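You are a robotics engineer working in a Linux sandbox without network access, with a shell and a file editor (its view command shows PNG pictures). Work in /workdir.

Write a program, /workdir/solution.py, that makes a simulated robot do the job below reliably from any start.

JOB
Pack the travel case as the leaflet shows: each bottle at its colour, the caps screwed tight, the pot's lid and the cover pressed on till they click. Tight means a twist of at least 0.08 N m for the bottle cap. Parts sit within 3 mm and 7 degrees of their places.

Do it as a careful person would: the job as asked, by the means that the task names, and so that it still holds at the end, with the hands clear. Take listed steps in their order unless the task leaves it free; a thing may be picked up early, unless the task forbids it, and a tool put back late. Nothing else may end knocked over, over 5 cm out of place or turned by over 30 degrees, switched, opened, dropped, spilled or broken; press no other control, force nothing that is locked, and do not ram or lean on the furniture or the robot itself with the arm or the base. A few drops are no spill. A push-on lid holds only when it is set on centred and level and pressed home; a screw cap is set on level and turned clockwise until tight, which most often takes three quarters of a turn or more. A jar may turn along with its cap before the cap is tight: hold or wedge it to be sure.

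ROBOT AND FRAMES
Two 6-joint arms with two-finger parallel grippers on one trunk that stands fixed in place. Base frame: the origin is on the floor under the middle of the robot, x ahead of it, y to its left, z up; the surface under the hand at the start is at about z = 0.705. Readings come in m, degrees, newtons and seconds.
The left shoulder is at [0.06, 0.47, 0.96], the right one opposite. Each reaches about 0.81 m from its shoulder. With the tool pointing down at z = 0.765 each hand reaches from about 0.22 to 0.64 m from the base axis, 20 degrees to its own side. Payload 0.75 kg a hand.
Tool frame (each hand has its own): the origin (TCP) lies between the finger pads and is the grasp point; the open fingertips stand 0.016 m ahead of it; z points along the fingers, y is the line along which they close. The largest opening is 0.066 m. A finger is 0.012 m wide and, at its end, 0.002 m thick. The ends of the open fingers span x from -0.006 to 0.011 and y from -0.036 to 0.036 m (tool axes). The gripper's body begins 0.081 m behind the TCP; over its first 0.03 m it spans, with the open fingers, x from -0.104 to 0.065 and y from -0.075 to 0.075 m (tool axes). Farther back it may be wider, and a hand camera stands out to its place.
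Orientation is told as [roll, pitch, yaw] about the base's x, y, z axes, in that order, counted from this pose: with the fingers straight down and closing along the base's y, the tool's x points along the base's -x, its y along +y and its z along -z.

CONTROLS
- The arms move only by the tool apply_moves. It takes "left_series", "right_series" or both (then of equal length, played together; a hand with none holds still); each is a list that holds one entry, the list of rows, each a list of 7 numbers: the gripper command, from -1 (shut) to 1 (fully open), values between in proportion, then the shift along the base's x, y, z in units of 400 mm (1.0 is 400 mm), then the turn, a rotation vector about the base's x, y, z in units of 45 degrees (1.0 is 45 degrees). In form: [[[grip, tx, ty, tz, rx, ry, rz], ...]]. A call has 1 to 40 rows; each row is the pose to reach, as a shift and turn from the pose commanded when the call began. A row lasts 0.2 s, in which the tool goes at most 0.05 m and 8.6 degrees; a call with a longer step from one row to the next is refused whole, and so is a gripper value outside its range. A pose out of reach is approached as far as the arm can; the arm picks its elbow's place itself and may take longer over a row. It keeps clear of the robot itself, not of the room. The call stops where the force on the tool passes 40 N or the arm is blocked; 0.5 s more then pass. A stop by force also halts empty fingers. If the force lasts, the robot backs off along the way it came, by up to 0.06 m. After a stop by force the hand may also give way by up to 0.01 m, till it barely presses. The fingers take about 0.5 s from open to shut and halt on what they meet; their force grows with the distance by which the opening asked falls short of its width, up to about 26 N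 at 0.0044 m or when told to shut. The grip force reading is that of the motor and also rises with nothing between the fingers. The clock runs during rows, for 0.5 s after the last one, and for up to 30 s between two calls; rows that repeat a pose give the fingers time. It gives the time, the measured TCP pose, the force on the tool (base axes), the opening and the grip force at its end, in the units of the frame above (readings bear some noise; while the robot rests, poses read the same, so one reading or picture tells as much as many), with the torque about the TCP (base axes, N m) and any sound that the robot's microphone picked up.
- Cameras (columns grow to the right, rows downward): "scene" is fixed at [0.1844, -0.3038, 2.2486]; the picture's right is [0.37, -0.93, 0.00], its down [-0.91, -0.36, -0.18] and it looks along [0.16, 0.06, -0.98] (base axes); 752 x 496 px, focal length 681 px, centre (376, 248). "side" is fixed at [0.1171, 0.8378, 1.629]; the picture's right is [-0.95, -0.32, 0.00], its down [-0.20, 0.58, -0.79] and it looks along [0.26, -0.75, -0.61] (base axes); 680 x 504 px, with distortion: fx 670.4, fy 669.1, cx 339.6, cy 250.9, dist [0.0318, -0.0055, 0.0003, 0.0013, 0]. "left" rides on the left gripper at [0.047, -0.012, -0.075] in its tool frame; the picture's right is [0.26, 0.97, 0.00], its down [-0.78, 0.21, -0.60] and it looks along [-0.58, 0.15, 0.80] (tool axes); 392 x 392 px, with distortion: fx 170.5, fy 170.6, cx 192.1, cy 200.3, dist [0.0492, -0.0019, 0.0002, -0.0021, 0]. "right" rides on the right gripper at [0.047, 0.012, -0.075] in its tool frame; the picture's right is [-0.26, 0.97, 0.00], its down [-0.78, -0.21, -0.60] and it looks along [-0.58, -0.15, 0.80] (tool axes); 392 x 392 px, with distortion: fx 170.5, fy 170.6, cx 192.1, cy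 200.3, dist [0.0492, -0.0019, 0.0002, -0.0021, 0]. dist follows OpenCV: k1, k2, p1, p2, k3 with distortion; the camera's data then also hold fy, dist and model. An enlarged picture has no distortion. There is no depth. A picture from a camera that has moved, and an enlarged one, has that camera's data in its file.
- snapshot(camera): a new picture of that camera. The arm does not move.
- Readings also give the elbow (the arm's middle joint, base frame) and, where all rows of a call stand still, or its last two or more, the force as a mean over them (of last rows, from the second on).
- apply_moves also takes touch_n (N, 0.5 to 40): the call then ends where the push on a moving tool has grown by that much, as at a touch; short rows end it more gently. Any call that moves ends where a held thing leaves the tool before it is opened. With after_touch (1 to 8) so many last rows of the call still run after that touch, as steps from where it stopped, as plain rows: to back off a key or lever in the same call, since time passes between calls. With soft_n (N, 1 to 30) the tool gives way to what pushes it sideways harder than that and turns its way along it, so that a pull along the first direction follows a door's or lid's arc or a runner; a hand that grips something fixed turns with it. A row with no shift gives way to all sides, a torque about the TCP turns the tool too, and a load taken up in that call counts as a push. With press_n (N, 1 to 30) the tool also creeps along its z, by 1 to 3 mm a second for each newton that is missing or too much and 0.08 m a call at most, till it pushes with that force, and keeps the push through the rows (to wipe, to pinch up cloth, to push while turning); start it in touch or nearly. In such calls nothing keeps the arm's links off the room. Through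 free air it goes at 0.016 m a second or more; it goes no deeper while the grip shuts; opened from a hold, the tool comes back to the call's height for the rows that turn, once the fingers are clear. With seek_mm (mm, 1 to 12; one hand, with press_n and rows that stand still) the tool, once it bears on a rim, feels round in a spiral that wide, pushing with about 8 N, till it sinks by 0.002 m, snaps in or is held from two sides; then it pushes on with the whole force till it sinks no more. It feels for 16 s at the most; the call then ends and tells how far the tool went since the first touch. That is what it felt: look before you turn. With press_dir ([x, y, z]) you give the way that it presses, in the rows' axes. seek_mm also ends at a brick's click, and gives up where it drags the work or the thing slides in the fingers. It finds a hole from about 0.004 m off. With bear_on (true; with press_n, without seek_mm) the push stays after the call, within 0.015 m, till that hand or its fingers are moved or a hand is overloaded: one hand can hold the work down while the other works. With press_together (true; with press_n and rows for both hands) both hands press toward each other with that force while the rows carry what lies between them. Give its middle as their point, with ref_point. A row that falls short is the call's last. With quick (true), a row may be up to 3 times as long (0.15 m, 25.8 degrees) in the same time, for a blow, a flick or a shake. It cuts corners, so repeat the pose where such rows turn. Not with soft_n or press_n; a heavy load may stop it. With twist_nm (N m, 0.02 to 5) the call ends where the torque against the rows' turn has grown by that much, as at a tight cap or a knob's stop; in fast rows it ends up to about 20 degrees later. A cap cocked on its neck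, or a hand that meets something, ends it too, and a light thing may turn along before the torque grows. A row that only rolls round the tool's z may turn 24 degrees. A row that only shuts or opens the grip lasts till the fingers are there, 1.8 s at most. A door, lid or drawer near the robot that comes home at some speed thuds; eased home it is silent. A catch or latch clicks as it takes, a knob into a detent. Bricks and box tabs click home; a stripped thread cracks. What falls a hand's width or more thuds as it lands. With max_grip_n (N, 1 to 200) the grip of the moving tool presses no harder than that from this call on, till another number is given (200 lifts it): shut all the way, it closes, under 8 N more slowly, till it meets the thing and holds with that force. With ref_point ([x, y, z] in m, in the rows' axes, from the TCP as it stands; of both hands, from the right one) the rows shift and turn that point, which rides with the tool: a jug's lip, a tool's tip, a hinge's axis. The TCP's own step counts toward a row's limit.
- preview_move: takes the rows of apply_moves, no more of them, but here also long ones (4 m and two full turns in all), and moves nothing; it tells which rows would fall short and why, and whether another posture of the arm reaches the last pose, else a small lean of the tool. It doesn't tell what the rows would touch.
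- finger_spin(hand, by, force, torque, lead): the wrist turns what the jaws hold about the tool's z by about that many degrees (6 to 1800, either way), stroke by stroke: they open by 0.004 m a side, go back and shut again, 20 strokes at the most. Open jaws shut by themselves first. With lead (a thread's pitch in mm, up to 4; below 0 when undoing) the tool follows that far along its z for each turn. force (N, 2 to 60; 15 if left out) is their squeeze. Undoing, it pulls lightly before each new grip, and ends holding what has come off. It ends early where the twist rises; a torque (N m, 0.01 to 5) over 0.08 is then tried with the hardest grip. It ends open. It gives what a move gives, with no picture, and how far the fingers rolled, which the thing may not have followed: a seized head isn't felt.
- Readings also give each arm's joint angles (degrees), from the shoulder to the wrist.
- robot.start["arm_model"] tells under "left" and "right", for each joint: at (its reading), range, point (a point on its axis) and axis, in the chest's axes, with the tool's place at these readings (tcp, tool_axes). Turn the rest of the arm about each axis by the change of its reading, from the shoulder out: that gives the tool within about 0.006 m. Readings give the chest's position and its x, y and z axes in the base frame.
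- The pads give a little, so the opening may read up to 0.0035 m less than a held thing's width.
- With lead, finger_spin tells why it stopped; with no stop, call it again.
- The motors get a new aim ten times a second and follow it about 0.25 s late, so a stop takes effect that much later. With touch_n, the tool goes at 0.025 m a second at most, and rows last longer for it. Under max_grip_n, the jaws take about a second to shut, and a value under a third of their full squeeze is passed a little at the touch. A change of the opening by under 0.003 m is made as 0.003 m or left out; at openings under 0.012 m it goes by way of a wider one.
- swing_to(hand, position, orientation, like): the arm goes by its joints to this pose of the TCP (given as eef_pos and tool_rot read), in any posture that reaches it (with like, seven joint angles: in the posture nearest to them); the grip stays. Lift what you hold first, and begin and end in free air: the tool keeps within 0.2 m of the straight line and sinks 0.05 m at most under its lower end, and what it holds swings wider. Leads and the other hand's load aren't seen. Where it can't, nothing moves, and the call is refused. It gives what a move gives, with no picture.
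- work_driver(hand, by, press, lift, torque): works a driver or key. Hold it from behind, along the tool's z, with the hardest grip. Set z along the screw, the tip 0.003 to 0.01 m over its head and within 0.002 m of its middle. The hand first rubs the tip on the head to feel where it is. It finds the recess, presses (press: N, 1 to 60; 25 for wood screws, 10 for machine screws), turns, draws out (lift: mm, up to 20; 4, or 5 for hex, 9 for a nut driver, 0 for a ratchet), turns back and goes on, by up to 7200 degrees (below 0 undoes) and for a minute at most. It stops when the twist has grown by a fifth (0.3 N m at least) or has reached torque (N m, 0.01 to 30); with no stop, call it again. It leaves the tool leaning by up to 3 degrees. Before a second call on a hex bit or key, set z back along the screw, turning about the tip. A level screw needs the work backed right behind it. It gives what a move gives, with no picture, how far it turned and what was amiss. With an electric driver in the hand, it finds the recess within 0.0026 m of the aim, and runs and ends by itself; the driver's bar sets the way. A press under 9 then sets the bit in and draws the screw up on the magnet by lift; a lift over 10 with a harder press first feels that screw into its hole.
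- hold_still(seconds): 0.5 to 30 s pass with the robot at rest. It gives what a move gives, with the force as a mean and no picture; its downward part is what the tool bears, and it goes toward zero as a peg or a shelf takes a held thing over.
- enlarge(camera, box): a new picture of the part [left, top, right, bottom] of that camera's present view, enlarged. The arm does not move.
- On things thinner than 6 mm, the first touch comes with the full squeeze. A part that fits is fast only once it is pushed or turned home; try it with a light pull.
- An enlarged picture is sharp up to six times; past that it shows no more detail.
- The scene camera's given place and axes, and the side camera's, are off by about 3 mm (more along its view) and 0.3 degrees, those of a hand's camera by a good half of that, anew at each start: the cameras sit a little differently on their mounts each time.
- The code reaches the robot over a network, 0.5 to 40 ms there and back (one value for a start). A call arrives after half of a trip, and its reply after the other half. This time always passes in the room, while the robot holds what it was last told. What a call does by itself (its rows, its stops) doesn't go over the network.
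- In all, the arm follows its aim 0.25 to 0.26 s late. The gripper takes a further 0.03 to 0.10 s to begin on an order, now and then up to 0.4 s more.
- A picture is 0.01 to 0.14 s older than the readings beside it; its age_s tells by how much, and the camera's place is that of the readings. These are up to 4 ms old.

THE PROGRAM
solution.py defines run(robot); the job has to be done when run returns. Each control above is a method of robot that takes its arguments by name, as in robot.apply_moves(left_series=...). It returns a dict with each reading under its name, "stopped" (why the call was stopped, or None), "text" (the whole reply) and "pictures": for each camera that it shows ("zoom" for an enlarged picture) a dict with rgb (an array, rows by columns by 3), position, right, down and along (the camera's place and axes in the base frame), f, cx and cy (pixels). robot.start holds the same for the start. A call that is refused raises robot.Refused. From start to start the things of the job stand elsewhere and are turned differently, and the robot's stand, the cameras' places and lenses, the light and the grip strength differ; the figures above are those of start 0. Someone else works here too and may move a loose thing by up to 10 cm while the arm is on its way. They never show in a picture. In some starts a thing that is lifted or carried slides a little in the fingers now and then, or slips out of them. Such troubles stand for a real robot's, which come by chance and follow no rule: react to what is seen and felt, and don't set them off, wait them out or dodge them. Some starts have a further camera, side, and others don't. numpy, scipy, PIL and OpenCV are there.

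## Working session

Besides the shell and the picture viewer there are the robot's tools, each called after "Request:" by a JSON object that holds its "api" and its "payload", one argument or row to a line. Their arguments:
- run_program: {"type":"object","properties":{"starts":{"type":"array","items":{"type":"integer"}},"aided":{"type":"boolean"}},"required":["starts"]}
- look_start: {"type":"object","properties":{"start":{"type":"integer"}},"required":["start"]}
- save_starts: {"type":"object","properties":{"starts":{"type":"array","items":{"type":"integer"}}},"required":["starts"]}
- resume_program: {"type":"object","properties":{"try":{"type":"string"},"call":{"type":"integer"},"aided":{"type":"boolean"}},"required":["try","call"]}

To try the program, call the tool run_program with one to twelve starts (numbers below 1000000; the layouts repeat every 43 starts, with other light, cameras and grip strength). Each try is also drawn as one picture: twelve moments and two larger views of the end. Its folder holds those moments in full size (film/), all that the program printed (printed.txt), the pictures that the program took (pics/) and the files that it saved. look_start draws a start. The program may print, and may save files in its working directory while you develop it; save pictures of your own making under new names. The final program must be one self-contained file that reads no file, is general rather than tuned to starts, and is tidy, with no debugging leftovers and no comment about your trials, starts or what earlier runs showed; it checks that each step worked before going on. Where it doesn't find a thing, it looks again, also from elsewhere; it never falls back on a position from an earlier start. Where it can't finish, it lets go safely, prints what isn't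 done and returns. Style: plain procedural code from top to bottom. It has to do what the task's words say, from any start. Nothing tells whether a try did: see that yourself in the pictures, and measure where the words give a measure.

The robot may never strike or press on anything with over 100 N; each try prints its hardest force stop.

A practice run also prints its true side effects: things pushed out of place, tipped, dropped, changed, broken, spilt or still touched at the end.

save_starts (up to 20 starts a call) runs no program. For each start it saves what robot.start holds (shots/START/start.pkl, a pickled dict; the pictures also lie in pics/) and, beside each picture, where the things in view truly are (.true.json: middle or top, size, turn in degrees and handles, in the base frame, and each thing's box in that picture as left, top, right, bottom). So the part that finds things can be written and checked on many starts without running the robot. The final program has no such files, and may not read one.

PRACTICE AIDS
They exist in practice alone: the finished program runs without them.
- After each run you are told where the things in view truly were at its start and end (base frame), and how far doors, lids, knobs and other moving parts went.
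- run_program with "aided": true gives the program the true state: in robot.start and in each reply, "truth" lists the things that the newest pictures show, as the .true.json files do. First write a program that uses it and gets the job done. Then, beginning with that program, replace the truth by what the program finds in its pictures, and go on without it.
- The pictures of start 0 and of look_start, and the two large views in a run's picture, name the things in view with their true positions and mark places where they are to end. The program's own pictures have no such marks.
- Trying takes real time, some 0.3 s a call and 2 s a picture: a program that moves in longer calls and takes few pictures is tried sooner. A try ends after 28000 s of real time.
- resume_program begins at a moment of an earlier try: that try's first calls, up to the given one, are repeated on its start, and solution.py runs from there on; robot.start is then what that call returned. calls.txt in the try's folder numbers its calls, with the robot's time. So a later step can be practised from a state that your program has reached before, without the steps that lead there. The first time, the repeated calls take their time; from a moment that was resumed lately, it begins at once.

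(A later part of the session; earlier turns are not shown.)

```bash
cd /workdir && cat src/c_vision.py src/e_route.py src/f_calib.py
```

```text
# ---------------------------------------------------------------- seeing

# Hue angle, its tolerance and the least saturation, in the plane of log(R/G) and log(B/G).
HUES = {"blue": (125, 30, 0.30), "pink": (20, 26, 0.25), "purple": (66, 23, 0.22),
        "yellow": (-82, 17, 0.55), "orange": (-50, 18, 0.5), "green": (-148, 31, 0.35)}


def view_from(picture, arm=None):
    """A picture without distortion and its camera; a hand's camera is put where the calibration has it."""
    image, f = picture["rgb"].astype(np.float32), picture["f"]
    centre = np.array([picture["cx"], picture["cy"]]) - 0.5
    if "dist" in picture:
        lens = np.array([[f, 0, centre[0]], [0, picture["fy"], centre[1]], [0, 0, 1]])
        f *= 1 + max(0, picture["dist"][0]) * (norm(centre) / f) ** 2 * 0.8
        plain = np.array([[f, 0, centre[0]], [0, f, centre[1]], [0, 0, 1]])
        maps = cv2.initUndistortRectifyMap(lens, np.array(picture["dist"]), None, plain, image.shape[1::-1], cv2.CV_32FC1)
        image = np.clip(cv2.remap(image, *maps, cv2.INTER_CUBIC, borderMode=cv2.BORDER_REPLICATE), 0, 255)
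    axes = Rotation.from_matrix(np.array([picture[k] for k in ("right", "down", "along")]).T).as_matrix()
    view = Record(image=image, f=f, centre=centre, p=np.array(picture["position"], float), R=axes, fingers=[],
                  lens=(picture["f"], picture.get("dist", [0])[0]))
    if arm:
        mount_camera(view, arm)
    else:
        view.p += world.scene_shift
    return view


def mount_camera(view, arm):
    p, R = tool(arm)
    view.p, view.R, view.fingers = p + R @ arm.mount[0], R @ arm.mount[1], fingers(p, R, arm.width)


def project(view, points):
    local = (points - view.p) @ view.R
    return view.centre + view.f * local[..., :2] / np.maximum(local[..., 2:], 1e-3)


def sample(image, pixels):
    flat = pixels.astype(np.float32).reshape(-1, pixels.shape[-2], 2)
    found = cv2.remap(image, flat[..., 0], flat[..., 1], cv2.INTER_LINEAR)
    return found.reshape(pixels.shape[:-1] + image.shape[2:])


def in_sight(view, points, blockers, margin=0.002):
    pixels, size = project(view, points), np.array(view.image.shape[1::-1])
    seen = ((points - view.p) @ view.R[:, 2] > 0.02) & (pixels > 3).all(1) & (pixels < size - 4).all(1)
    for thing in blockers:
        if seen.any():
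            seen[seen] = ~hides(thing, view.p, points[seen], margin)
    return seen


def ramp(value, low, high):
    return np.clip((value - low) / (high - low), 0, 1)


def likeness(rgb, colour):
    """How well pixels fit a colour, from 0 to 1."""
    logs = np.log(rgb + 4)
    red, blue = logs[..., 0] - logs[..., 1], logs[..., 2] - logs[..., 1]
    strength = np.hypot(red, blue)
    if colour not in HUES:
        return ramp(strength, 0.42, 0.3)
    hue, tolerance, least = HUES[colour]
    off = (np.degrees(np.arctan2(blue, red)) - hue + 180) % 360 - 180
    return np.exp(-(off / tolerance) ** 4) * ramp(strength, 0.65 * least, 1.25 * least)


def edge_likeness(inner, outer, colour):
    """How well the colours on both sides of an edge fit the outline of a thing."""
    if colour in HUES:
        return np.clip(likeness(inner, colour) - 0.8 * likeness(outer, colour), 0, 1)
    brighter = np.log((inner.sum(-1) + 12) / (outer.sum(-1) + 12))
    if colour == "white":
        return likeness(inner, colour) * (0.6 + 0.4 * ramp(brighter, 0.02, 0.4))
    if colour == "dark":
        return likeness(inner, colour) * ramp(-brighter, 0.02, 0.4)
    return np.ones(brighter.shape)


def contour(view, corners):
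    """Points along the outline of the corners' hull, and the outward normals in the picture."""
    pixels = project(view, corners)
    order = cv2.convexHull(pixels.astype(np.float32), returnPoints=False)[:, 0]
    order = np.r_[order, order[0]]
    steps = np.diff(pixels[order], axis=0)
    run = np.r_[0, np.cumsum(norm(steps))]
    along = np.linspace(0, run[-1], int(np.clip(run[-1] / 4, 24, 240)), endpoint=False)
    i = np.searchsorted(run, along, "right") - 1
    share = ((along - run[i]) / norm(steps)[i])[:, None]
    return corners[order[i]] * (1 - share) + corners[order[i + 1]] * share, steps[i, ::-1] * [1, -1] / norm(steps)[i, None]


def outlines(thing, close=False):
    """The hulls whose outlines show in a picture, each with its colour. Seen close, a cap's rounded edge is none."""
    hulls = [(part.corners, thing.colour) for part in thing.pieces]
    if thing.kind == "case":
        hulls = [(np.vstack([corners for corners, _ in hulls]), "blue")]
        for colour in ("pink", "yellow", "green"):
            for y in (-0.0214, 0.0214):
                x = PLACES[colour]
                hulls.append((plate(x - 0.014, x + 0.014, y - 0.00225, y + 0.00225, CASE_TOP), colour))
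    elif thing.kind == "cap" and not close:
        hulls.append((ring(0.012, 0.0177), "white"))
    elif thing.kind == "cover":
        hulls[1] = (hulls[1][0], "blue")
    elif thing.kind == "leaflet":
        hulls = [(SHEET, "white")]
    elif thing.kind == "finger":
        hulls = hulls[:1]
    return [(placed(thing, corners), colour) for corners, colour in hulls]


def find_edges(view, points, normals, colour, reach):
    """For each outline point, how many pixels outward the best edge lies (nan where there is none)."""
    steps = np.arange(-reach - 3, reach + 3.01, 0.5)
    across = project(view, points)[:, None] + steps[:, None] * normals[:, None]
    rgb = sum(sample(view.image, across + k * normals[:, None, ::-1] * [1, -1]) for k in (-1, 0, 1)) / 3
    count = len(steps) - 12
    inner, outer = (sum(rgb[:, k:k + count] for k in ks) / 4 for ks in (range(4), range(9, 13)))
    contrast = norm(rgb[:, 8:-4] - rgb[:, 4:-8]) / (norm(inner + outer) / 2 + 20)
    score = contrast / (contrast + 0.1) * edge_likeness(inner, outer, colour) * np.exp(-0.5 * (steps[6:-6] / reach) ** 2)
    before, here, after = contrast[:, :-2], contrast[:, 1:-1], contrast[:, 2:]
    score = score[:, 1:-1] * ((here >= before) & (here >= after) & (here > 0.04))
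    best = np.arange(len(points)), score.argmax(1)
    fine = 0.25 * (before - after)[best] / ((before - 2 * here + after)[best] - 1e-9)
    return np.where(score[best] > 0.08, steps[7:-7][best[1]] + fine, np.nan)


def measure(view, thing, blockers, reach):
    """The visible outline points, their pixel offsets and how these change as a point moves."""
    found = [np.zeros((0, 7))]
    for corners, colour in outlines(thing, view.f / norm(thing.p - view.p) > 3200):
        points, normals = contour(view, corners)
        seen = in_sight(view, points, blockers)
        if thing.kind == "finger":
            seen &= (points - thing.p) @ thing.R[:, 2] > -0.025
        elif thing.kind in ("bottle", "pot"):
            seen &= ~hides(thing, view.p, 2 * points - view.p, -0.0003)
        elif thing.kind == "cover" and colour == "blue":
            seen &= ~hides(thing, view.p, points, -0.003)
        if seen.any():
            points, normals = points[seen], normals[seen]
            local = (points - view.p) @ view.R
            slope = np.c_[normals, -(normals * local[:, :2]).sum(1) / local[:, 2]] * view.f / local[:, 2:]
            found.append(np.c_[points, slope @ view.R.T, find_edges(view, points, normals, colour, reach)])
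    found = np.vstack(found)
    return found[:, :3], found[:, 3:6], found[:, 6]


def shifted(thing, twist, pivot):
    R = turn(twist[3:])
    return moved(thing, pivot + twist[:3] + R @ (thing.p - pivot), R @ thing.R)


def align(views, things, pivot, spread, reaches, others=(), start=(0, 0, 0, 0, 0, 0)):
    """The shift and turn about the pivot that lays the things' outlines on the edges in the views.

    Also gives its information matrix, and how many outline points fit of how many in sight.
    """
    twist, prior = np.array(start, float), np.linalg.inv(spread)
    for reach in reaches:
        trial = [shifted(thing, twist, pivot) for thing in things]
        rows, offsets = [], []
        for view in views:
            for thing in trial:
                blockers = [t for t in [*trial, *others, *view.fingers]
                            if t is not thing and t.kind != "board" and thing.kind != "finger"]
                points, slope, offset = measure(view, thing, blockers, reach)
                rows.append(np.c_[slope, np.cross(points - pivot - twist[:3], slope)])
                offsets.append(offset)
        rows, offsets = np.vstack(rows), np.hstack(offsets)
        in_view, rows, offsets = len(offsets), rows[~np.isnan(offsets)], offsets[~np.isnan(offsets)]
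        step, error = np.zeros(6), np.maximum(0.25, 0.0002 * norm(rows[:, :3]))
        for scale in np.array([4, 2, 1, 1, 1]) * max(reach / 3, 0.8):
            weight = 1 / (1 + ((offsets - rows @ step) / scale) ** 2) ** 2 / error ** 2 / max(1, len(offsets) / 10)
            information = rows.T @ (rows * weight[:, None]) + prior
            step = np.linalg.solve(information, rows.T @ (weight * offsets) - prior @ twist)
        twist = twist + step
    fitting = (abs(offsets - rows @ step) < np.maximum(1.2, 2 * error)).sum()
    return Record(twist=twist, information=information, fitting=fitting, in_view=in_view)


def spread_of(shift, spin, axes=np.eye(3)):
    """A covariance from standard deviations (m, degrees) along the given axes."""
    frame = np.kron(np.eye(2), axes)
    return frame @ np.diag(np.r_[np.broadcast_to(shift, 3), np.radians(np.broadcast_to(spin, 3))] ** 2) @ frame.T


def snapshot(camera):
    reply = world.robot.snapshot(camera=camera)
    return view_from(reply["pictures"][camera], world.arms.get(camera))


def close_up(camera, points):
    """An enlarged view that holds the points, or None where the camera is not turned to them."""
    view, arm = world.cameras[camera], world.arms.get(camera)
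    if arm:
        mount_camera(view, arm)
    rays = (project(view, points) - view.centre) / view.f
    rays *= 1 + view.lens[1] * np.minimum(norm(rays), 2)[:, None] ** 2
    size = np.array(view.image.shape[1::-1])
    pixels = np.clip(view.centre + view.lens[0] * rays, 0, size)
    if np.ptp(pixels, axis=0).min() < 2:
        return None
    least = max(1 / 6, 0.0002 * view.f / norm(points.mean(0) - view.p))
    span = size * np.clip((np.ptp(pixels, axis=0) / size).max(), least, 1)
    corner = np.clip((pixels.min(0) + pixels.max(0) - span) / 2, 0, size - span)
    box = [int(round(value)) for value in (*corner, *(corner + span))]
    reply = world.robot.enlarge(camera=camera, box=box)
    return view_from(reply["pictures"]["zoom"], arm)


def refit(view, thing, spread, doubt, others, pivot=None):
    """Fits a thing to a view, searching `doubt` metres round its outline. Gives the thing and the share that fits."""
    pivot = middle(thing) if pivot is None else pivot
    reach = int(np.clip(doubt * view.f / norm(np.vstack([corners_of(thing), pivot]) - view.p).min(), 3, 40))
    reaches = [r for r in (reach, reach // 2, reach // 4) if r > 4] + [4, 3, 3]
    fit = align([view], [thing, *contents(thing)], pivot, spread, reaches, others)
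    return shifted(thing, fit.twist, pivot), fit.fitting / max(fit.in_view, 30)

# ---------------------------------------------------------------- keeping clear

LEVERS = np.array([0.75, 0.75, 0.5, 0.25, 0.25, 0.12])    # m of the hand's way for a radian of each joint


def hand_points(arm, q, width):
    """Points on the surface of the hand and along the underside of the forearm."""
    p, R = tool(arm, q)
    blade = FINGER_SKIN + [0, width / 2, 0]
    places = chain(arm, q)[3]
    forearm = np.linspace(places[2], places[3], 10) - 0.04 * UP
    return np.vstack([np.vstack([blade, blade * [1, -1, 1], PALM_SKIN]) @ R.T + p, forearm])


def clearance(points, obstacles, floor=True):
    """The least room round the points, up to 0.04 m. The table and the board may be neared a little more."""
    room = min(0.04, points[:, 2].min() - TABLE_Z + 0.004) if floor else 0.04
    for thing in obstacles:
        if thing.kind == "board" and not floor:
            continue
        corners = corners_of(thing, 0.04)
        near = points[((points > corners.min(0)) & (points < corners.max(0))).all(1)]
        if len(near):
            room = min(room, distance(thing, near).min() + {"board": 0.004, "leaflet": -0.006}.get(thing.kind, 0))
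    return room


def hand_room(arm, q, width, obstacles):
    """The room round the hand. The robot shuns its own deck by a margin, and goes by the plain readings for that."""
    points = hand_points(arm, q, width)
    room = clearance(points, obstacles)
    if points[:-10, 0].min() < 0.25:
        as_read = hand_points(arm, q - arm.error[:6], width) - arm.error[6:]
        room = min(room, distance(world.things["deck"], as_read).min() - 0.011)
    return room


def held_pose(arm, q=None):
    p, R = tool(arm, q)
    return moved(arm.held, p + R @ arm.hold[0], R @ arm.hold[1])


def room_at(arm, q):
    """The room round the hand, as it is now, and round what it holds."""
    others = others_than(arm.held)
    room = hand_room(arm, q, arm.width, others)
    return min(room, clearance(placed(held_pose(arm, q), SKINS[arm.held.kind]), others)) if arm.held else room


def joint_steps(q0, q1):
    return list(np.linspace(q0, q1, int(abs(q1 - q0).max() / 0.12) + 2)[1:])


def is_free(arm, q0, q1, needed):
    """Whether there is this much room all along the straight way in the joints."""
    length, done = norm((q1 - q0) * LEVERS) + 1e-9, 0
    while done < length:
        room = room_at(arm, q0 + (q1 - q0) * done / length)
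        if room < needed:
            return False
        done += max(0.7 * room, 0.006)
    return room_at(arm, q1) >= needed


def way_up(arm, q, height):
    """A free way from these joint readings up to a height, or None. Where it must, the hand also draws in or back."""
    p, R = tool(arm, q)
    if height <= p[2] + 1e-6:
        return [q]
    needed = min(0.006, room_at(arm, q) - 0.001)
    inward = (arm.shoulder - p) * [1, 1, 0] / norm((arm.shoulder - p)[:2])
    for aside in (0, 0.02 * inward, 0.05 * inward, -0.04 * R[:, 2], 0.1 * inward, -0.08 * R[:, 2], [0.05, 0, 0]):
        way = line(arm, (p, R), (p + (height - p[2]) * UP + aside, R), 0.02)
        if way and all(room_at(arm, step) > needed for step in way):
            return [q] + way
    return None


def joined(stops):
    return [q for pair in zip(stops, stops[1:]) for q in joint_steps(*pair)]


def plain_way(arm, start, goal):
    """A way up, across and down, as low as there is room; or None."""
    top = max(tool(arm, start)[0][2], tool(arm, goal)[0][2])
    for needed in (0.02, 0.01):
        for height in [0, top] + [z for z in (0.82, 0.85, 0.88, 0.92, 0.97, 1.04, 1.12) if z > top]:
            up, down = (way_up(arm, q, height) or way_up(arm, q, min(height, 0.85)) for q in (start, goal))
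            if not (up and down):
                continue
            first, last = up[-1], down[-1]
            for stops in ([first, last], [first, np.r_[last[:3], first[3:]], last], [first, np.r_[first[:3], last[3:]], last]):
                if all(is_free(arm, *pair, needed) for pair in zip(stops, stops[1:])):
                    return up[1:] + joined(stops) + down[-2::-1]
    return None


def winding_way(arm, start, goal):
    """A way found by growing a tree of free steps from either end till they meet; or None."""
    needed = min(0.012, room_at(arm, start) - 0.001, room_at(arm, goal) - 0.001)
    low, high = np.maximum(np.minimum(start, goal) - 0.7, LOW), np.minimum(np.maximum(start, goal) + 0.7, HIGH)
    trees, dice = ([[start]], [[goal]]), np.random.default_rng(len(world.failed))

    def grow(tree, target):
        branch = min(tree, key=lambda branch: norm((branch[-1] - target) * LEVERS))
        for q in joint_steps(branch[-1], target):
            if not is_free(arm, branch[-1], q, needed):
                break
            branch = branch + [q]
            tree.append(branch)
        return branch

    for k in range(300 if needed > 0 else 0):
        one = grow(trees[k % 2], dice.uniform(low, high))
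        other = grow(trees[1 - k % 2], one[-1])
        if norm(one[-1] - other[-1]) < 1e-6:
            way, stops = (one + other[::-1])[::-1 if k % 2 else 1], [start]
            while way:
                i = max(i for i, q in enumerate(way) if i < 2 or is_free(arm, stops[-1], q, needed))
                stops, way = stops + [way[i]], way[i + 1:]
            return joined(stops)
    return None


def travel(arm, goal):
    """Moves through free air to these joint readings."""
    if goal is None:
        raise Trouble(f"out of reach of the {arm.name} arm")
    for _ in range(3):
        regain_track(arm)
        way = plain_way(arm, arm.goal, goal) or winding_way(arm, arm.goal, goal)
        if not way:
            raise Trouble(f"no free way for the {arm.name} arm")
        way = [q for last, q in zip([arm.goal] + way, way) if abs(q - last).max() > 1e-6] or [goal]
        if abs(goal - arm.goal)[:3].max() > 0.2:
            arm.trim = np.zeros(6)
        if follow(arm, way):
            return
        if world.reading["stopped"]:
            break
    raise Trouble(f"the {arm.name} arm was stopped on its way")


def glide(arm, p, R, pace=0.012, **options):
    """Moves the tool straight to a pose."""
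    way = line(arm, tool(arm, arm.goal), (p, R), pace * 0.8)
    if way is None:
        raise Trouble(f"out of reach of the {arm.name} arm")
    return follow(arm, way, **options)


def rise(arm, height, pace=0.012):
    p, R = tool(arm, arm.goal)
    return glide(arm, p + height * UP, R, pace)


def draw_back(arm, way=0.05, steps=1):
    """Moves the tool back along its fingers, with a pause after each step."""
    p, R = tool(arm, arm.goal)
    for step in range(steps):
        glide(arm, p - way * (step + 1) / steps * R[:, 2], R)


def park(arm):
    """Draws the arm back to where it hides nothing from the fixed cameras."""
    R = about(2, 0.4 * arm.side)
    goal = joints(arm, arm.shoulder + R @ [0.25, 0, 0.19], R @ DOWN)
    if abs(goal - arm.goal).max() > 0.1:
        travel(arm, goal)

# ---------------------------------------------------------------- calibrating the arms
# arm.error holds six joint offsets and the shift of the arm against the map.

ERROR_SPREAD = np.diag(np.r_[np.radians([1, 1, 1, 2.5, 2.5, 2.5]), 0.01, 0.01, 0.001] ** 2)


def calibrate_mount(arm, views):
    """Finds where the camera sits on the hand from the outlines of the fingers."""
    views = [moved(view, *arm.mount) for view in views]
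    fit = align(views, fingers(np.zeros(3), np.eye(3), arm.width), np.zeros(3), spread_of(0.002, 0.01), (8, 5, 3, 2))
    if fit.fitting > 0.5 * fit.in_view:
        arm.mount = arm.mount[0] - fit.twist[:3], arm.mount[1]


def rough_turn(view, things, pivot):
    """The turn of the map about the pivot that best matches its colours and the board's rim to the view."""
    angles = np.radians(np.arange(-7.5, 7.6, 1.5))
    turns = np.stack(np.meshgrid(angles, angles, angles), -1).reshape(-1, 3)
    matrices = turn(turns).transpose(0, 2, 1)
    score = np.zeros(len(turns))
    for thing in things:
        points, _ = contour(view, placed(thing, thing.pieces[0].corners))
        if thing.kind == "board":
            corners = placed(thing, plate(-0.26, 0.26, -0.16, 0.16, 0))
            points = np.linspace(corners, np.roll(corners, 1, 0), 20).reshape(-1, 3)
            points = points[in_sight(view, points, view.fingers, 0.008)]
            light = cv2.GaussianBlur(np.log(view.image.sum(2) + 12), (0, 0), 1.5)
            if len(points):
                inner, outer = (sample(light, project(view, (thing.p + k * (points - thing.p) - pivot) @ matrices + pivot))
                                for k in (0.96, 1.04))
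                score += np.clip(2 * (outer - inner), 0, 1).sum(1)
        elif thing.colour in HUES:
            points = (0.7 * points + 0.3 * points.mean(0))[::3]
            points = points[in_sight(view, points, view.fingers, 0.008)]
            chart = cv2.GaussianBlur(likeness(view.image, thing.colour), (0, 0), 2.5)
            if len(points):
                score += sample(chart, project(view, (points - pivot) @ matrices + pivot)).sum(1)
    return turns[score.argmax()]


def calibrate_joints(arm, view, things):
    """Improves the joint offsets by one view of the mapped things (a Kalman step)."""
    mount_camera(view, arm)
    p, _, J, _ = chain(arm, arm.q + arm.error[:6])
    p, effect = p + arm.error[6:], -np.c_[J, np.eye(6, 3)]
    spread = effect @ arm.spread @ effect.T + spread_of(0.0007, 0.25)
    rough = np.zeros(6)
    if np.trace(spread[3:, 3:]) > np.radians(2) ** 2:
        rough[3:] = rough_turn(view, things, view.p)
        rough[:3] = np.cross(rough[3:], p - view.p)
    fit = align([view], things, p, spread, (8, 5, 3, 2), start=rough)
    if fit.fitting < max(60, 0.4 * fit.in_view):
        return False
    gain = arm.spread @ effect.T @ np.linalg.inv(spread)
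    arm.error += gain @ fit.twist
    arm.spread = arm.spread - gain @ (spread - np.linalg.inv(fit.information)) @ gain.T
    return True


def look_down(arm, place, yaw, lean=0.0, height=0.95):
    """Takes the hand over a place, or as near to it as it reaches, its camera facing along the yaw."""
    out = (place - arm.shoulder) * [1, 1, 0]
    p = (arm.shoulder + out * min(1, 0.54 / norm(out))) * [1, 1, 0] + height * UP
    q = joints(arm, p, about(2, yaw) @ about(1, lean) @ DOWN)
    if q is None or room_at(arm, q) < 0.03:
        return False
    travel(arm, q)
    return True


def calibrate(arm):
    """Looks at the board from several sides until the hand's true pose is known."""
    board, views, good = world.things["board"], [], 0
    things = [thing for thing in world.things.values() if thing.kind not in ("cover", "leaflet", "deck")]
    for x, y, yaw, lean in ((-0.1, 0.12, 0, 0), (-0.06, 0, 70, 0), (0, 0.16, -80, 10), (0.08, 0.08, -160, 0),
                            (-0.12, 0.02, -30, -12), (0, 0.1, 30, 0), (-0.05, 0.1, -110, 0), (0, 0, 0, 10)):
        if not look_down(arm, board.p + [x, y * arm.side, 0], np.radians(yaw) * arm.side, np.radians(lean), 0.95):
            continue
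        views.append(snapshot(arm.name))
        calibrate_mount(arm, views)
        good += calibrate_joints(arm, views[-1], things)
        if good == 5:
            break
    if good < 3:
        raise Trouble(f"the {arm.name} arm could not be calibrated")
```

```bash
cd /workdir && cat src/g_find.py src/h_plan.py
```

```text
# ---------------------------------------------------------------- finding things

LEVEL, ON_SIDE, ON_FACE, OVERTURNED = np.eye(3), about(0, np.pi / 2), about(1, np.pi / 2), about(1, np.pi)
ROUND = ("bottle", "cap", "pot", "lid")
ASKEW = about(1, 0.4)
RESTS = {"bottle": [LEVEL, ON_FACE], "cap": [LEVEL, ASKEW, ON_FACE], "pot": [LEVEL, ON_FACE, OVERTURNED],
         "lid": [LEVEL, ON_FACE], "soap": [LEVEL, ON_SIDE, ON_FACE], "cover": [LEVEL, ON_SIDE]}
TABLE = np.array([0.47, 0, TABLE_Z]), np.array([0.3, 0.55])    # middle and half size of the searched area


def grid(half, gap):
    x, y = (np.arange(-(size // gap), size // gap + 0.5) * gap for size in np.broadcast_to(half, 2))
    return np.stack(np.meshgrid(x, y, 0), -1).reshape(-1, 3)


def over_board(points, margin=0.0):
    board = world.things.get("board")
    return board is None or (abs((points - board.p) @ board.R)[..., :2] < np.array([0.26, 0.16]) - margin).all(-1)


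def mark(thing):
    """The point by which a thing is searched: its middle, or the cover's handle."""
    return placed(thing, np.array([0, 0, 0.089])) if thing.kind == "cover" else middle(thing)


def grounded(thing):
    """The thing raised or lowered so that it lies on the board or the table."""
    if thing.kind == "board":
        return moved(thing, np.r_[thing.p[:2], BOARD_Z], thing.R)
    points = placed(thing, np.vstack([part.corners for part in thing.pieces]))
    floor = BOARD_Z if over_board(middle(thing), -0.04 if thing.kind == "cover" else 0) else TABLE_Z
    return moved(thing, thing.p + (floor - points[:, 2].min()) * UP, thing.R)


def stood(thing, R, place):
    thing = moved(thing, np.zeros(3), R)
    return grounded(moved(thing, place - mark(thing), R))


def scan(view, thing, shifts, gap):
    """How well the thing's outline suits the view at each shift, give or take the gap."""
    total, count = np.zeros(len(shifts)), 0
    gap = gap * view.f / norm(thing.p - view.p)
    for corners, colour in [hull for part in [thing, *contents(thing)] for hull in outlines(part)]:
        points, normals = contour(view, corners)
        points, normals = points[::len(points) // 32 + 1], normals[::len(points) // 32 + 1]
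        pixels = project(view, points)
        depth = np.minimum(gap, 0.8 * ((pixels - pixels.mean(0)) * normals).sum(1))[:, None]
        pixels = project(view, points + shifts[:, None])
        inner, outer = sample(view.image, pixels - depth * normals), sample(view.image, pixels + gap * normals)
        contrast = norm(inner - outer) / (norm(inner + outer) / 2 + 20)
        weight = np.ptp(corners, axis=0).max() ** 0.5
        total += weight * (contrast / (contrast + 0.1) * edge_likeness(inner, outer, colour)).mean(1)
        count += weight
    return total / count


def promise(view, thing, scale):
    """A chart of the view that is over 0.25 where the thing's mark may lie. Scale: pixels to the metre."""
    def blurred(chart, metres):
        return cv2.GaussianBlur(chart, (0, 0), metres * scale)

    logs = np.log(view.image + 8)
    if thing.colour in HUES:
        return blurred(likeness(view.image, thing.colour), 0.012 if thing.kind == "case" else 0.003)
    if thing.kind == "cover":
        return 6 * (blurred(logs[..., 2] - logs[..., 0], 0.003) - blurred(logs[..., 2] - logs[..., 0], 0.012))
    if thing.kind == "board":
        return np.ones_like(logs[..., 0])
    detail = abs(blurred(logs[..., 1], 0.001) - blurred(logs[..., 1], 0.003))
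    return 25 * blurred(np.minimum(detail, 0.04), 0.008) * likeness(blurred(view.image, 0.003), "white")


def guesses(view, thing, others, area):
    """Resting poses of the thing that suit the view, with their scores, and the spacing of those tried."""
    size = np.ptp(corners_of(moved(thing, thing.p, LEVEL)), axis=0).max()
    gap = max(0.0035, size / 42)
    chart = promise(view, thing, view.f / norm(area[0] - view.p))
    blockers = [t for t in [*others, *view.fingers] if t.kind in ("deck", "leaflet", "finger")]
    found = []
    for cell in area[0] + grid(area[1] + 13 * gap, 27 * gap):
        for rest in RESTS.get(thing.kind, [LEVEL]):
            shifts = grid(13.5 * gap, gap)
            marks = mark(stood(thing, rest, cell)) + shifts
            keep = in_sight(view, marks, blockers) & (sample(chart, project(view, marks)) > 0.25)
            keep &= (abs(marks - area[0])[:, :2] < area[1]).all(1)
            for other in others if thing.kind != "board" else ():
                keep[keep] = distance(other, marks[keep]) > 0.002
            shifts = shifts[keep]
            upright = thing.kind in ROUND and abs(rest[2, 2]) > 0.99
            halves = (0,) if upright or thing.kind in ("board", "soap") else (0, np.pi)
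            for half in halves if len(shifts) else ():
                yaws = [0] if upright else half + np.linspace(0, np.pi, int(size / gap), endpoint=False)
                scores = np.array([scan(view, stood(thing, about(2, yaw) @ rest, cell), shifts, gap) for yaw in yaws])
                i, j = np.unravel_index(scores.argmax(), scores.shape)
                found.append((scores[i, j], stood(thing, about(2, yaws[i]) @ rest, cell + shifts[j])))
    return sorted(found, key=lambda pair: -pair[0]), gap


def askew(thing):
    return abs(thing.R[2]).max() < 0.998 and not (thing.kind in ROUND and abs(thing.R[2, 2]) < 0.06)


def fit_resting(view, thing, doubt, others):
    """Fits a thing that lies flat; lets it lean or lie higher only if that fits clearly better."""
    size = np.ptp(corners_of(thing), axis=0).max()
    yaw = 0.01 if thing.kind in ROUND and abs(thing.R[2, 2]) > 0.999 else np.degrees(2 * doubt / size)
    height = 0.015 if thing.kind == "board" else 0.0008
    spread = spread_of([doubt, doubt, height], [0.01, 0.01, yaw])
    flat, share = refit(view, thing, spread, doubt, others)
    for shift in sorted(grid([0.016, 0.011], 0.005), key=norm) if thing.kind == "case" else ():
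        if share < 0.8:
            other, better = refit(view, moved(thing, placed(thing, shift), thing.R), spread, doubt, others)
            if better > share + 0.03:
                flat, share = other, better
    if askew(thing) or share < 0.8 and not thing.packed and thing.kind not in ("board", "case"):
        free, better = refit(view, flat, spread_of(0.003, np.degrees(0.005 / size)), 0.003, others)
        if askew(thing) or better > share + 0.15:
            return free, better - 0.1
    return flat, share


def refutations(thing):
    """How often a thing of this kind has turned out not to be at this place."""
    return sum(wrong.kind == thing.kind and norm(middle(wrong) - middle(thing)) < 0.015 for wrong in world.refuted)


def search(camera, view, thing, others, area, hints=()):
    """Searches a view for a thing and checks the best guesses and the hints in enlarged pictures. Gives it or None."""
    found, gap = guesses(view, thing, others, area)
    found = [pair for pair in found[:40] if refutations(pair[1]) < 3][:8] + [(1, hint) for hint in hints]
    least = 0.63 if thing.kind == "cover" and world.idle < 4 else 0.5
    best, best_score, best_merit = None, 0, 0
    for score, guess in found:
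        close = score > max(0.12, 0.7 * best_score) and close_up(camera, corners_of(guess, 3 * gap))
        if close:
            guess, share = fit_resting(close, guess, 1.5 * gap, others)
            guess.share = share - 0.08 * (guess.R[2, 2] < 0.7 and thing.kind != "cover")
            merit = guess.share - 0.12 * refutations(guess)
            log('   guess', thing.kind, '%.2f %.2f' % (score, guess.share), middle(guess) * 1e3, guess.R[2, 2].round(2))  #D
            if guess.share > least and merit > best_merit:
                best, best_score, best_merit = guess, score, merit
    return best


def find_leaflet(view):
    """Finds the leaflet on its stand beside the board, by its print. The start picture shows what an arm hides."""
    place = world.things["board"].p * [1, 1, 0] + [0, -0.5, TABLE_Z]
    scale = view.f / norm(place - view.p)
    view.image = np.maximum(view.image, world.cameras["scene"].image)
    light = np.log(view.image.sum(2) + 24)
    paper = cv2.morphologyEx(light, cv2.MORPH_CLOSE, np.ones((int(0.02 * scale) | 1,) * 2))
    ink = ramp(paper - light, 0.1, 0.4) * ramp(paper - np.percentile(paper, 90), -0.6, -0.3)
    ink = np.minimum(cv2.GaussianBlur(ink.astype(np.float32), (0, 0), 0.006 * scale), 0.15)
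    spots = grid(1.25, 0.1)
    sign = 1.0 * (abs(spots).max(1) < 0.95) - (abs(spots).max(1) > 1.05)
    spots = SHEET.mean(0) + spots[:, :2] @ (SHEET[[2, 1]] - SHEET[0]) / 2
    places, turns = place + grid(0.15, 0.008), [about(2, yaw) for yaw in np.radians(np.arange(-135, -75, 3))]
    scores = np.array([sample(ink, project(view, spots @ R.T + places[:, None])) @ sign for R in turns])
    i, j = np.unravel_index(scores.argmax(), scores.shape)
    leaflet = new_thing("leaflet", "white", places[j], turns[i])
    if scores.max() > 10:
        world.things["leaflet"] = refit(view, leaflet, spread_of([0.01, 0.01, 0.0003], [0.01, 0.01, 3]), 0.012, [])[0]


def overview(area):
    return close_up("scene", area[0] + plate(*np.outer(area[1] + 0.05, [-1, 1]).ravel(), 0.03))


def round_board():
    return world.things["board"].p + [0, 0.06, 0], np.array([0.21, 0.37])


def map_table():
    """Finds the board and the leaflet. The board's known size tells the scene camera's true height."""
    view, fixed = overview(TABLE), others_than()
    case = search("scene", view, new_thing(*KIT["case"], TABLE[0], LEVEL), fixed, TABLE)
    for area in ([(case.p, 0.12)] if case else []) + [TABLE]:
        board = search("scene", view, new_thing("board", "dark", TABLE[0], LEVEL), fixed, area)
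        if board:
            world.scene_shift = (BOARD_Z - board.p[2]) * UP
            world.things["board"] = grounded(board)
            return find_leaflet(snapshot("scene"))
    raise Trouble("the board was not found")


def missing():
    return [name for name in KIT if name not in world.things and name not in world.fastened]


def search_scene(names):
    """Searches the scene camera's view for these things: round the board, then on the whole table.

    A thing that has been in a hand may also have dropped into its place.
    """
    for area in (round_board(), TABLE):
        view = overview(area) if names else None
        for name in list(names):
            thing = new_thing(*KIT[name], area[0], LEVEL)
            seats = [seat(name)] if name in world.handled and name in sum(STEPS, []) and "case" in world.things else []
            hints = [moved(place, place.p + THREAD * (place.kind == "cap") * UP, place.R) for place in seats]
            thing = search("scene", view, thing, others_than(thing, world.things.get(name)), area, hints)
            if thing:
                enter(name, thing)
                names = [other for other in names if other != name]


def search_by_hand():
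    """Takes the hands' cameras over the table till the missing things are found."""
    for x, y in ((-0.12, -0.15), (0.08, -0.15), (-0.12, 0.08), (0.08, 0.1), (-0.12, 0.3), (0.08, 0.33), (0, -0.33)):
        place = world.things["board"].p + [x, y, 0]
        arm, area = world.arms["left" if place[1] > 0 else "right"], (place, 0.14)
        park(world.arms["right" if place[1] > 0 else "left"])
        if missing() and look_down(arm, place, 0, 0, 1.0):
            view = close_up(arm.name, place + plate(-0.17, 0.17, -0.17, 0.17, 0.02))
            for name in missing():
                thing = new_thing(*KIT[name], place, LEVEL)
                thing = search(arm.name, view, thing, others_than(thing), area)
                if thing and thing.share > 0.65:
                    enter(name, thing)
    park(arm)


def survey():
    """Brings the map up to date: things may have been moved, or have slipped."""
    for arm in world.arms.values():
        park(arm)
    view, lost = overview(round_board()), missing()
    for name, thing in list(world.things.items()):
        if name in KIT and not thing.packed:
            found, share = fit_resting(view, thing, 0.006, others_than(thing))
            if share < 0.55:
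                lost.append(name)
            elif norm(middle(found) - middle(thing)) > 0.003 and not askew(found):
                enter(name, found)
            log('   survey', name, '%.2f' % share, (middle(found) - middle(thing)) * 1e3) if share < .6 or norm(middle(found) - middle(thing)) > 0.003 else 0  #D
    log('SURVEY', lost); dump('survey', view, [t for n, t in world.things.items() if n in KIT])  #D
    search_scene(lost)
    search_by_hand()


# ---------------------------------------------------------------- planning
# A thing goes to its goal in one move, or by way of rests on the board where it changes hands or grip.

def both_ways(*angles):
    return sorted({sign * angle for angle in angles for sign in (1, -1)})


# Point on the thing, turn of the jaws from the thing's y, width there, and the tool's leans from the thing's top.
ANY_LEAN = both_ways(0, 15, 22, 30, 37, 45, 52, 60, 75, 90, 105, 120, 135)
GRIPS = {
    "bottle": [((0, 0, 0.047), 0, 0.032, ANY_LEAN)],
    "cap": [((0, 0, 0.0125), 0, 0.025, [0]), ((0, 0, 0.010), 0, 0.025, [lean for lean in ANY_LEAN if lean])],
    "pot": [((0, 0, 0.022), 0, 0.038, ANY_LEAN)],
    "lid": [((0, 0, 0.0085), 0, 0.038, ANY_LEAN)],
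    "soap": [((0, 0, 0.043), 0, 0.036, ANY_LEAN), ((0, 0, 0.043), 90, 0.022, ANY_LEAN)],
    "case": [((x, 0, 0.026), 0, 0.0485, both_ways(0, 15, 30, 40)) for x in (0, -0.03, 0.03)],
    # The cover: by the handle's sides, by the handle's ends, or by the rim of an end wall.
    "cover": [((0, 0, 0.0905), 0, 0.014, both_ways(0, 15, 30, 40)),
              ((0, 0, 0.0912), 90, 0.05, both_ways(30, 37, 45, 52, 60, 65, 70, 75, 80))]
    + [((x, y, 0.007), 90 * side, 0.002, [lean * side - 2.5]) for x in (-0.103, 0.103) for side in (1, -1)
       for y, lean in ((-0.013, 125), (-0.012, 130), (-0.007, 135), (-0.002, 140), (0, 145), (0.005, 150))],
}
LIFT, BACK_OFF, SCREW_REACH, THIN = 0.025, 0.05, 0.565, 0.005
HAND_CORNERS = np.vstack([part.corners for part in PALM])


def grips(kind):
    """The grips on a kind of thing; each has as many tool poses (in the thing's frame) as the thing has like sides."""
    copies = np.array([about(2, angle) for angle in np.radians(np.arange(0, 360, 15 if kind in ROUND else 180))])
    found = []
    for point, yaw, width, leans in GRIPS[kind]:
        for lean in leans:
            R = about(2, np.radians(yaw)) @ about(1, np.radians(lean)) @ DOWN
            p = point - R @ (PINCH + [0 if kind == "cap" else 0.002, 0, 0])
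            packs = lean == 0 if kind == "cap" else abs(lean) <= 45 and (yaw == 0 or kind != "cover")
            cost = (lean if lean > 0 else -2 * lean) / 40 if packs else np.inf
            extra = {"case": 20 * abs(point[0]), "cover": 3 if width < THIN else 3 * ramp(abs(lean), 60, 90)}.get(kind, 0)
            for R, p in [(R, p)] + [(R * [-1, -1, 1], p + 0.004 * R[:, 0])] * (kind == "case"):
                sides = copies[:1] if kind == "case" else copies
                found.append(Record(p=sides @ p, R=sides @ R, width=width, packing=cost,
                                    cost=2 + extra))
    return found


def strain(arm, p, R, lift):
    """How ill it suits the arm to come to these tool poses and to lift them; inf where it can't."""
    q = np.degrees(solve(arm, p, R))
    cost = (3 * ramp(q[..., 2], 55, 28) ** 2 + ramp(q[..., 4], 35, 12) + ramp(abs(q[..., 3]), 60, 170)
            + 2 * ramp(abs(q[..., 5]), 140, 170) + ramp(-R[..., 2, 2], 1, 0.5))
    for shift in (lift * UP, -BACK_OFF * R[..., 2]):
        other = np.degrees(solve(arm, p + shift, R))
        cost += ramp(other[..., 2], 40, 26) + 5 * ramp(abs(other - q).max(-1), 30, 90)
    cost[p[..., 2] + (R[..., 2, :] @ HAND_CORNERS.T).min(-1) < BOARD_Z + 0.006] = np.inf
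    spare = np.minimum(q - np.degrees(LOW), np.degrees(HIGH) - q).min(-1)
    return np.where((spare > 2.5) & (cost < 9), cost + 3 * ramp(spare, 7, 2.5), np.inf)


def jaw_room(arm, p, R, lift, opening, others):
    """The room round the hand at a grip, backed off from it and lifted."""
    poses = [joints(arm, p + shift, R) for shift in (0, -BACK_OFF * R[:, 2], -BACK_OFF / 2 * R[:, 2], lift * UP)]
    if any(q is None for q in poses):
        return -1
    return min(hand_room(arm, q, opening, others) for q in poses)


def free_rests(thing, turns, gap, room):
    """The poses in which the thing can lie on the board with this much room round it."""
    board, others = world.things["board"], [t for t in others_than(thing) if t.kind != "board"]
    places, rests = placed(board, grid([0.26, 0.16], gap)), []
    for R in turns:
        first = grounded(moved(thing, board.p - R @ middle(moved(thing, np.zeros(3), LEVEL)), R))
        corners = corners_of(first)
        edges = np.linspace(corners[:, None], corners[None], int(np.ptp(corners, axis=0).max() / 0.012) + 2)
        edges = np.unique((edges.reshape(-1, 3) / 0.008).round(), axis=0) * 0.008
        shifts = places - board.p
        shifts = shifts[over_board(corners + shifts[:, None], 0.004).all(1)]
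        for other in others:
            near = distance(other, middle(first) + shifts) < norm(np.ptp(corners, axis=0)) / 2 + room
            near[near] = distance(other, edges + shifts[near][:, None]).min(1) < room
            shifts = shifts[~near]
        rests += [moved(first, first.p + shift, R) for shift in shifts]
    return rests


def relays(thing):
    turns = [LEVEL]
    if thing.kind not in ROUND or thing.R[2, 2] < -0.5:
        rests = RESTS[thing.kind] if thing.kind not in ROUND else [ON_FACE]
        turns += [about(2, yaw) @ rest for rest in rests for yaw in np.radians(np.arange(0, 360, 20))]
    return free_rests(thing, turns, 0.03 if len(turns) == 1 or thing.kind == "cover" else 0.06, 0.02)


def swung(thing, grip, angle):
    """The thing turned flat about the point where this grip pinches it."""
    return shifted(thing, np.r_[0, 0, 0, angle * UP], placed(thing, grip[0] + grip[1] @ PINCH))


def plan(thing, goals, costs, packing, swing=0.0):
    """The first move of the best way to one of the goals, or None.

    With a swing, the jaws come aslant to a thin wall and turn the thing by that angle as they shut.
    """
    poses = [thing, *goals, *(relays(thing) if packing else [])]
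    ends, others = 1 + np.arange(len(goals)), others_than(thing)
    ways = [(arm, grip) for arm in world.arms.values() for grip in grips(thing.kind)]
    lifts = np.full(len(poses), LIFT)
    if packing:
        lifts[ends] = HOVER[thing.kind] - SEAT[thing.kind]
    places, axes = np.array([pose.p for pose in poses])[:, None], np.array([pose.R for pose in poses])[:, None]
    table = np.zeros((len(poses), len(ways), len(ways[0][1].p)))
    for k, (arm, grip) in enumerate(ways):
        p, R = places + (axes @ grip.p[..., None])[..., 0], axes @ grip.R
        p[0], R[0] = p[0] + (R[0] - about(2, swing) @ R[0]) @ PINCH, about(2, swing) @ R[0]
        table[:, k] = strain(arm, p, R, lifts[:, None, None]) + grip.cost
        for failed in world.failed:
            if failed.hand == arm.name:
                table[:, k] += 1.5 * ((norm(p - failed.p) < 0.03) & ((R * failed.R).sum((2, 3)) > 2.7))
        if swing and grip.width > THIN:
            table[0, k] = np.inf
        if packing:
            table[ends, k] += grip.packing
        if packing and thing.kind == "cap":
            roll = np.nan_to_num(np.degrees(solve(arm, p[ends], R[ends]))[..., 5])
            table[ends, k] += np.where(roll < -45, ramp(roll, -150, -45), np.inf)
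    table[ends] += np.reshape(costs, (-1, 1, 1))
    checked, best = np.zeros(table.shape, bool), table.min(2)

    def check(i, k, copy):
        arm, grip = ways[k]
        pose = poses[i] if i else swung(thing, (grip.p[copy], grip.R[copy]), swing)
        p, R = placed(pose, grip.p[copy]), pose.R @ grip.R[copy]
        room = jaw_room(arm, p, R, lifts[i], grip.width + 0.008, others + contents(pose))
        if swing and not i:
            room = min(room, clearance(placed(pose, SKINS[pose.kind]), others, floor=False))
        table[i, k, copy] += 3 * ramp(room, 0.012, 0.001) if room > 0.001 else np.inf
        checked[i, k, copy], best[i, k] = True, table[i, k].min()

    for turns in range(1, 3000):
        if turns % 150 == 0:
            table[~checked] += 0.5    # a long search settles for what it has checked
            best[:] = table.min(2)
        reached, steps = np.r_[0, np.full(len(poses) - 1, np.inf)], []
        for _ in range(4 if packing else 1):
            holding = reached[:, None] + best
            holding[ends] = np.inf
            resting = holding.min(0) + best
            reached = resting.min(1)
            steps.append((reached, resting.argmin(1), holding.argmin(0)))
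        totals = np.array([step[0][ends] for step in steps])
        if packing and thing.kind == "cap" and askew(thing):
            totals[0] = np.inf
        if not np.isfinite(totals.min()):
            return None
        count, i = np.unravel_index(totals.argmin(), totals.shape)
        i, route = ends[i], []
        for _, way, source in steps[count::-1]:
            route, i = [(source[way[i]], way[i]), (i, way[i])] + route, source[way[i]]
        route = [(i, k, table[i, k].argmin()) for i, k in route]
        unchecked = [entry for entry in route if not checked[entry]]
        if not unchecked:
            (_, k, take), (i, _, put) = route[:2]
            arm, grip = ways[k]
            log('PLAN', thing.kind, '%.1f' % totals.min(), [(ways[k][0].name[0], int(k) % (len(ways) // 2), *(middle(poses[i])[:2] * 100).round().astype(int).tolist()) for i, k, _ in route[1::2]], checked.sum(), swing)  #D
            start, end = (Record(hand=arm.name, p=placed(pose, grip.p[copy]), R=pose.R @ grip.R[copy])
                          for pose, copy in ((thing, take), (poses[i], put)))
            return Record(arm=arm, width=grip.width, take=(grip.p[take], grip.R[take]), swing=swing, goal=poses[i],
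                          start=start, end=end, put=end.R, last=packing and i in ends)
        for entry in unchecked:
            check(*entry)
    return None


def neck_reach(case):
    """How far the worst placed bottle's neck is from the nearer shoulder."""
    necks = placed(case, np.outer([PLACES[colour] for colour in ("pink", "yellow", "green")], [1, 0, 0]))
    return np.min([norm((necks - arm.shoulder)[:, :2]) for arm in world.arms.values()], axis=0).max()


def plan_shift(thing, cost_of):
    """The move of a thing to the free place on the board that costs least."""
    turns = [about(2, np.radians(yaw)) @ thing.R for yaw in both_ways(0, 12, 24, 45, 70, 90)]
    if thing.kind in ROUND and thing.R[2, 2] > 0.7:
        turns = [LEVEL]
    goals = free_rests(thing, turns, 0.008, 0.016)
    costs = np.array([cost_of(goal) + 3 * norm(turn_between(thing.R, goal.R)) for goal in goals])
    order = [i for i in costs.argsort()[:400] if np.isfinite(costs[i])]
    return plan(thing, [goals[i] for i in order], costs[order], False) if order else None


def plan_case():
    """The least move of the case that brings the bottles' necks under an upright hand."""
    def cost_of(goal):
        reach = neck_reach(goal)
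        return 60 * norm(goal.p - case.p) + 1.5 * ramp(reach, SCREW_REACH - 0.025, SCREW_REACH) if reach < SCREW_REACH else np.inf

    case = world.things["case"]
    return plan_shift(case, cost_of)


def plan_clearing(name):
    """Finds a thing that keeps the hand from this one, and a move that gets it out of the way."""
    thing, goal, everything = world.things[name], seat(name), world.things
    loose = [other for other in KIT if other != name and other in everything and not everything[other].packed]
    for other in sorted(loose, key=lambda other: distance(everything[other], middle(thing)))[:3]:
        world.things = {key: t for key, t in everything.items() if key != other and not (other == "case" and t.packed)}
        move = plan(thing, [goal], [0], True)
        world.things = everything
        if not move:
            continue
        q = joints(move.arm, placed(thing, move.take[0]), thing.R @ move.take[1])
        hand = hand_points(move.arm, q, FULL_OPEN)
        shadow = hand[hand[:, 2] < BOARD_Z + 0.15][::4] * [1, 1, 0] + (BOARD_Z + 0.005) * UP

        def cost_of(rest):
            room = distance(rest, shadow).min()
            if room < 0.02 or other == "case" and name != "cover" and neck_reach(rest) > SCREW_REACH:
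                return np.inf
            return 20 * norm(rest.p - everything[other].p) + 5 * ramp(room, 0.07, 0.02)

        move = plan_shift(everything[other], cost_of)
        if move:
            return other, move
    return name, None
```

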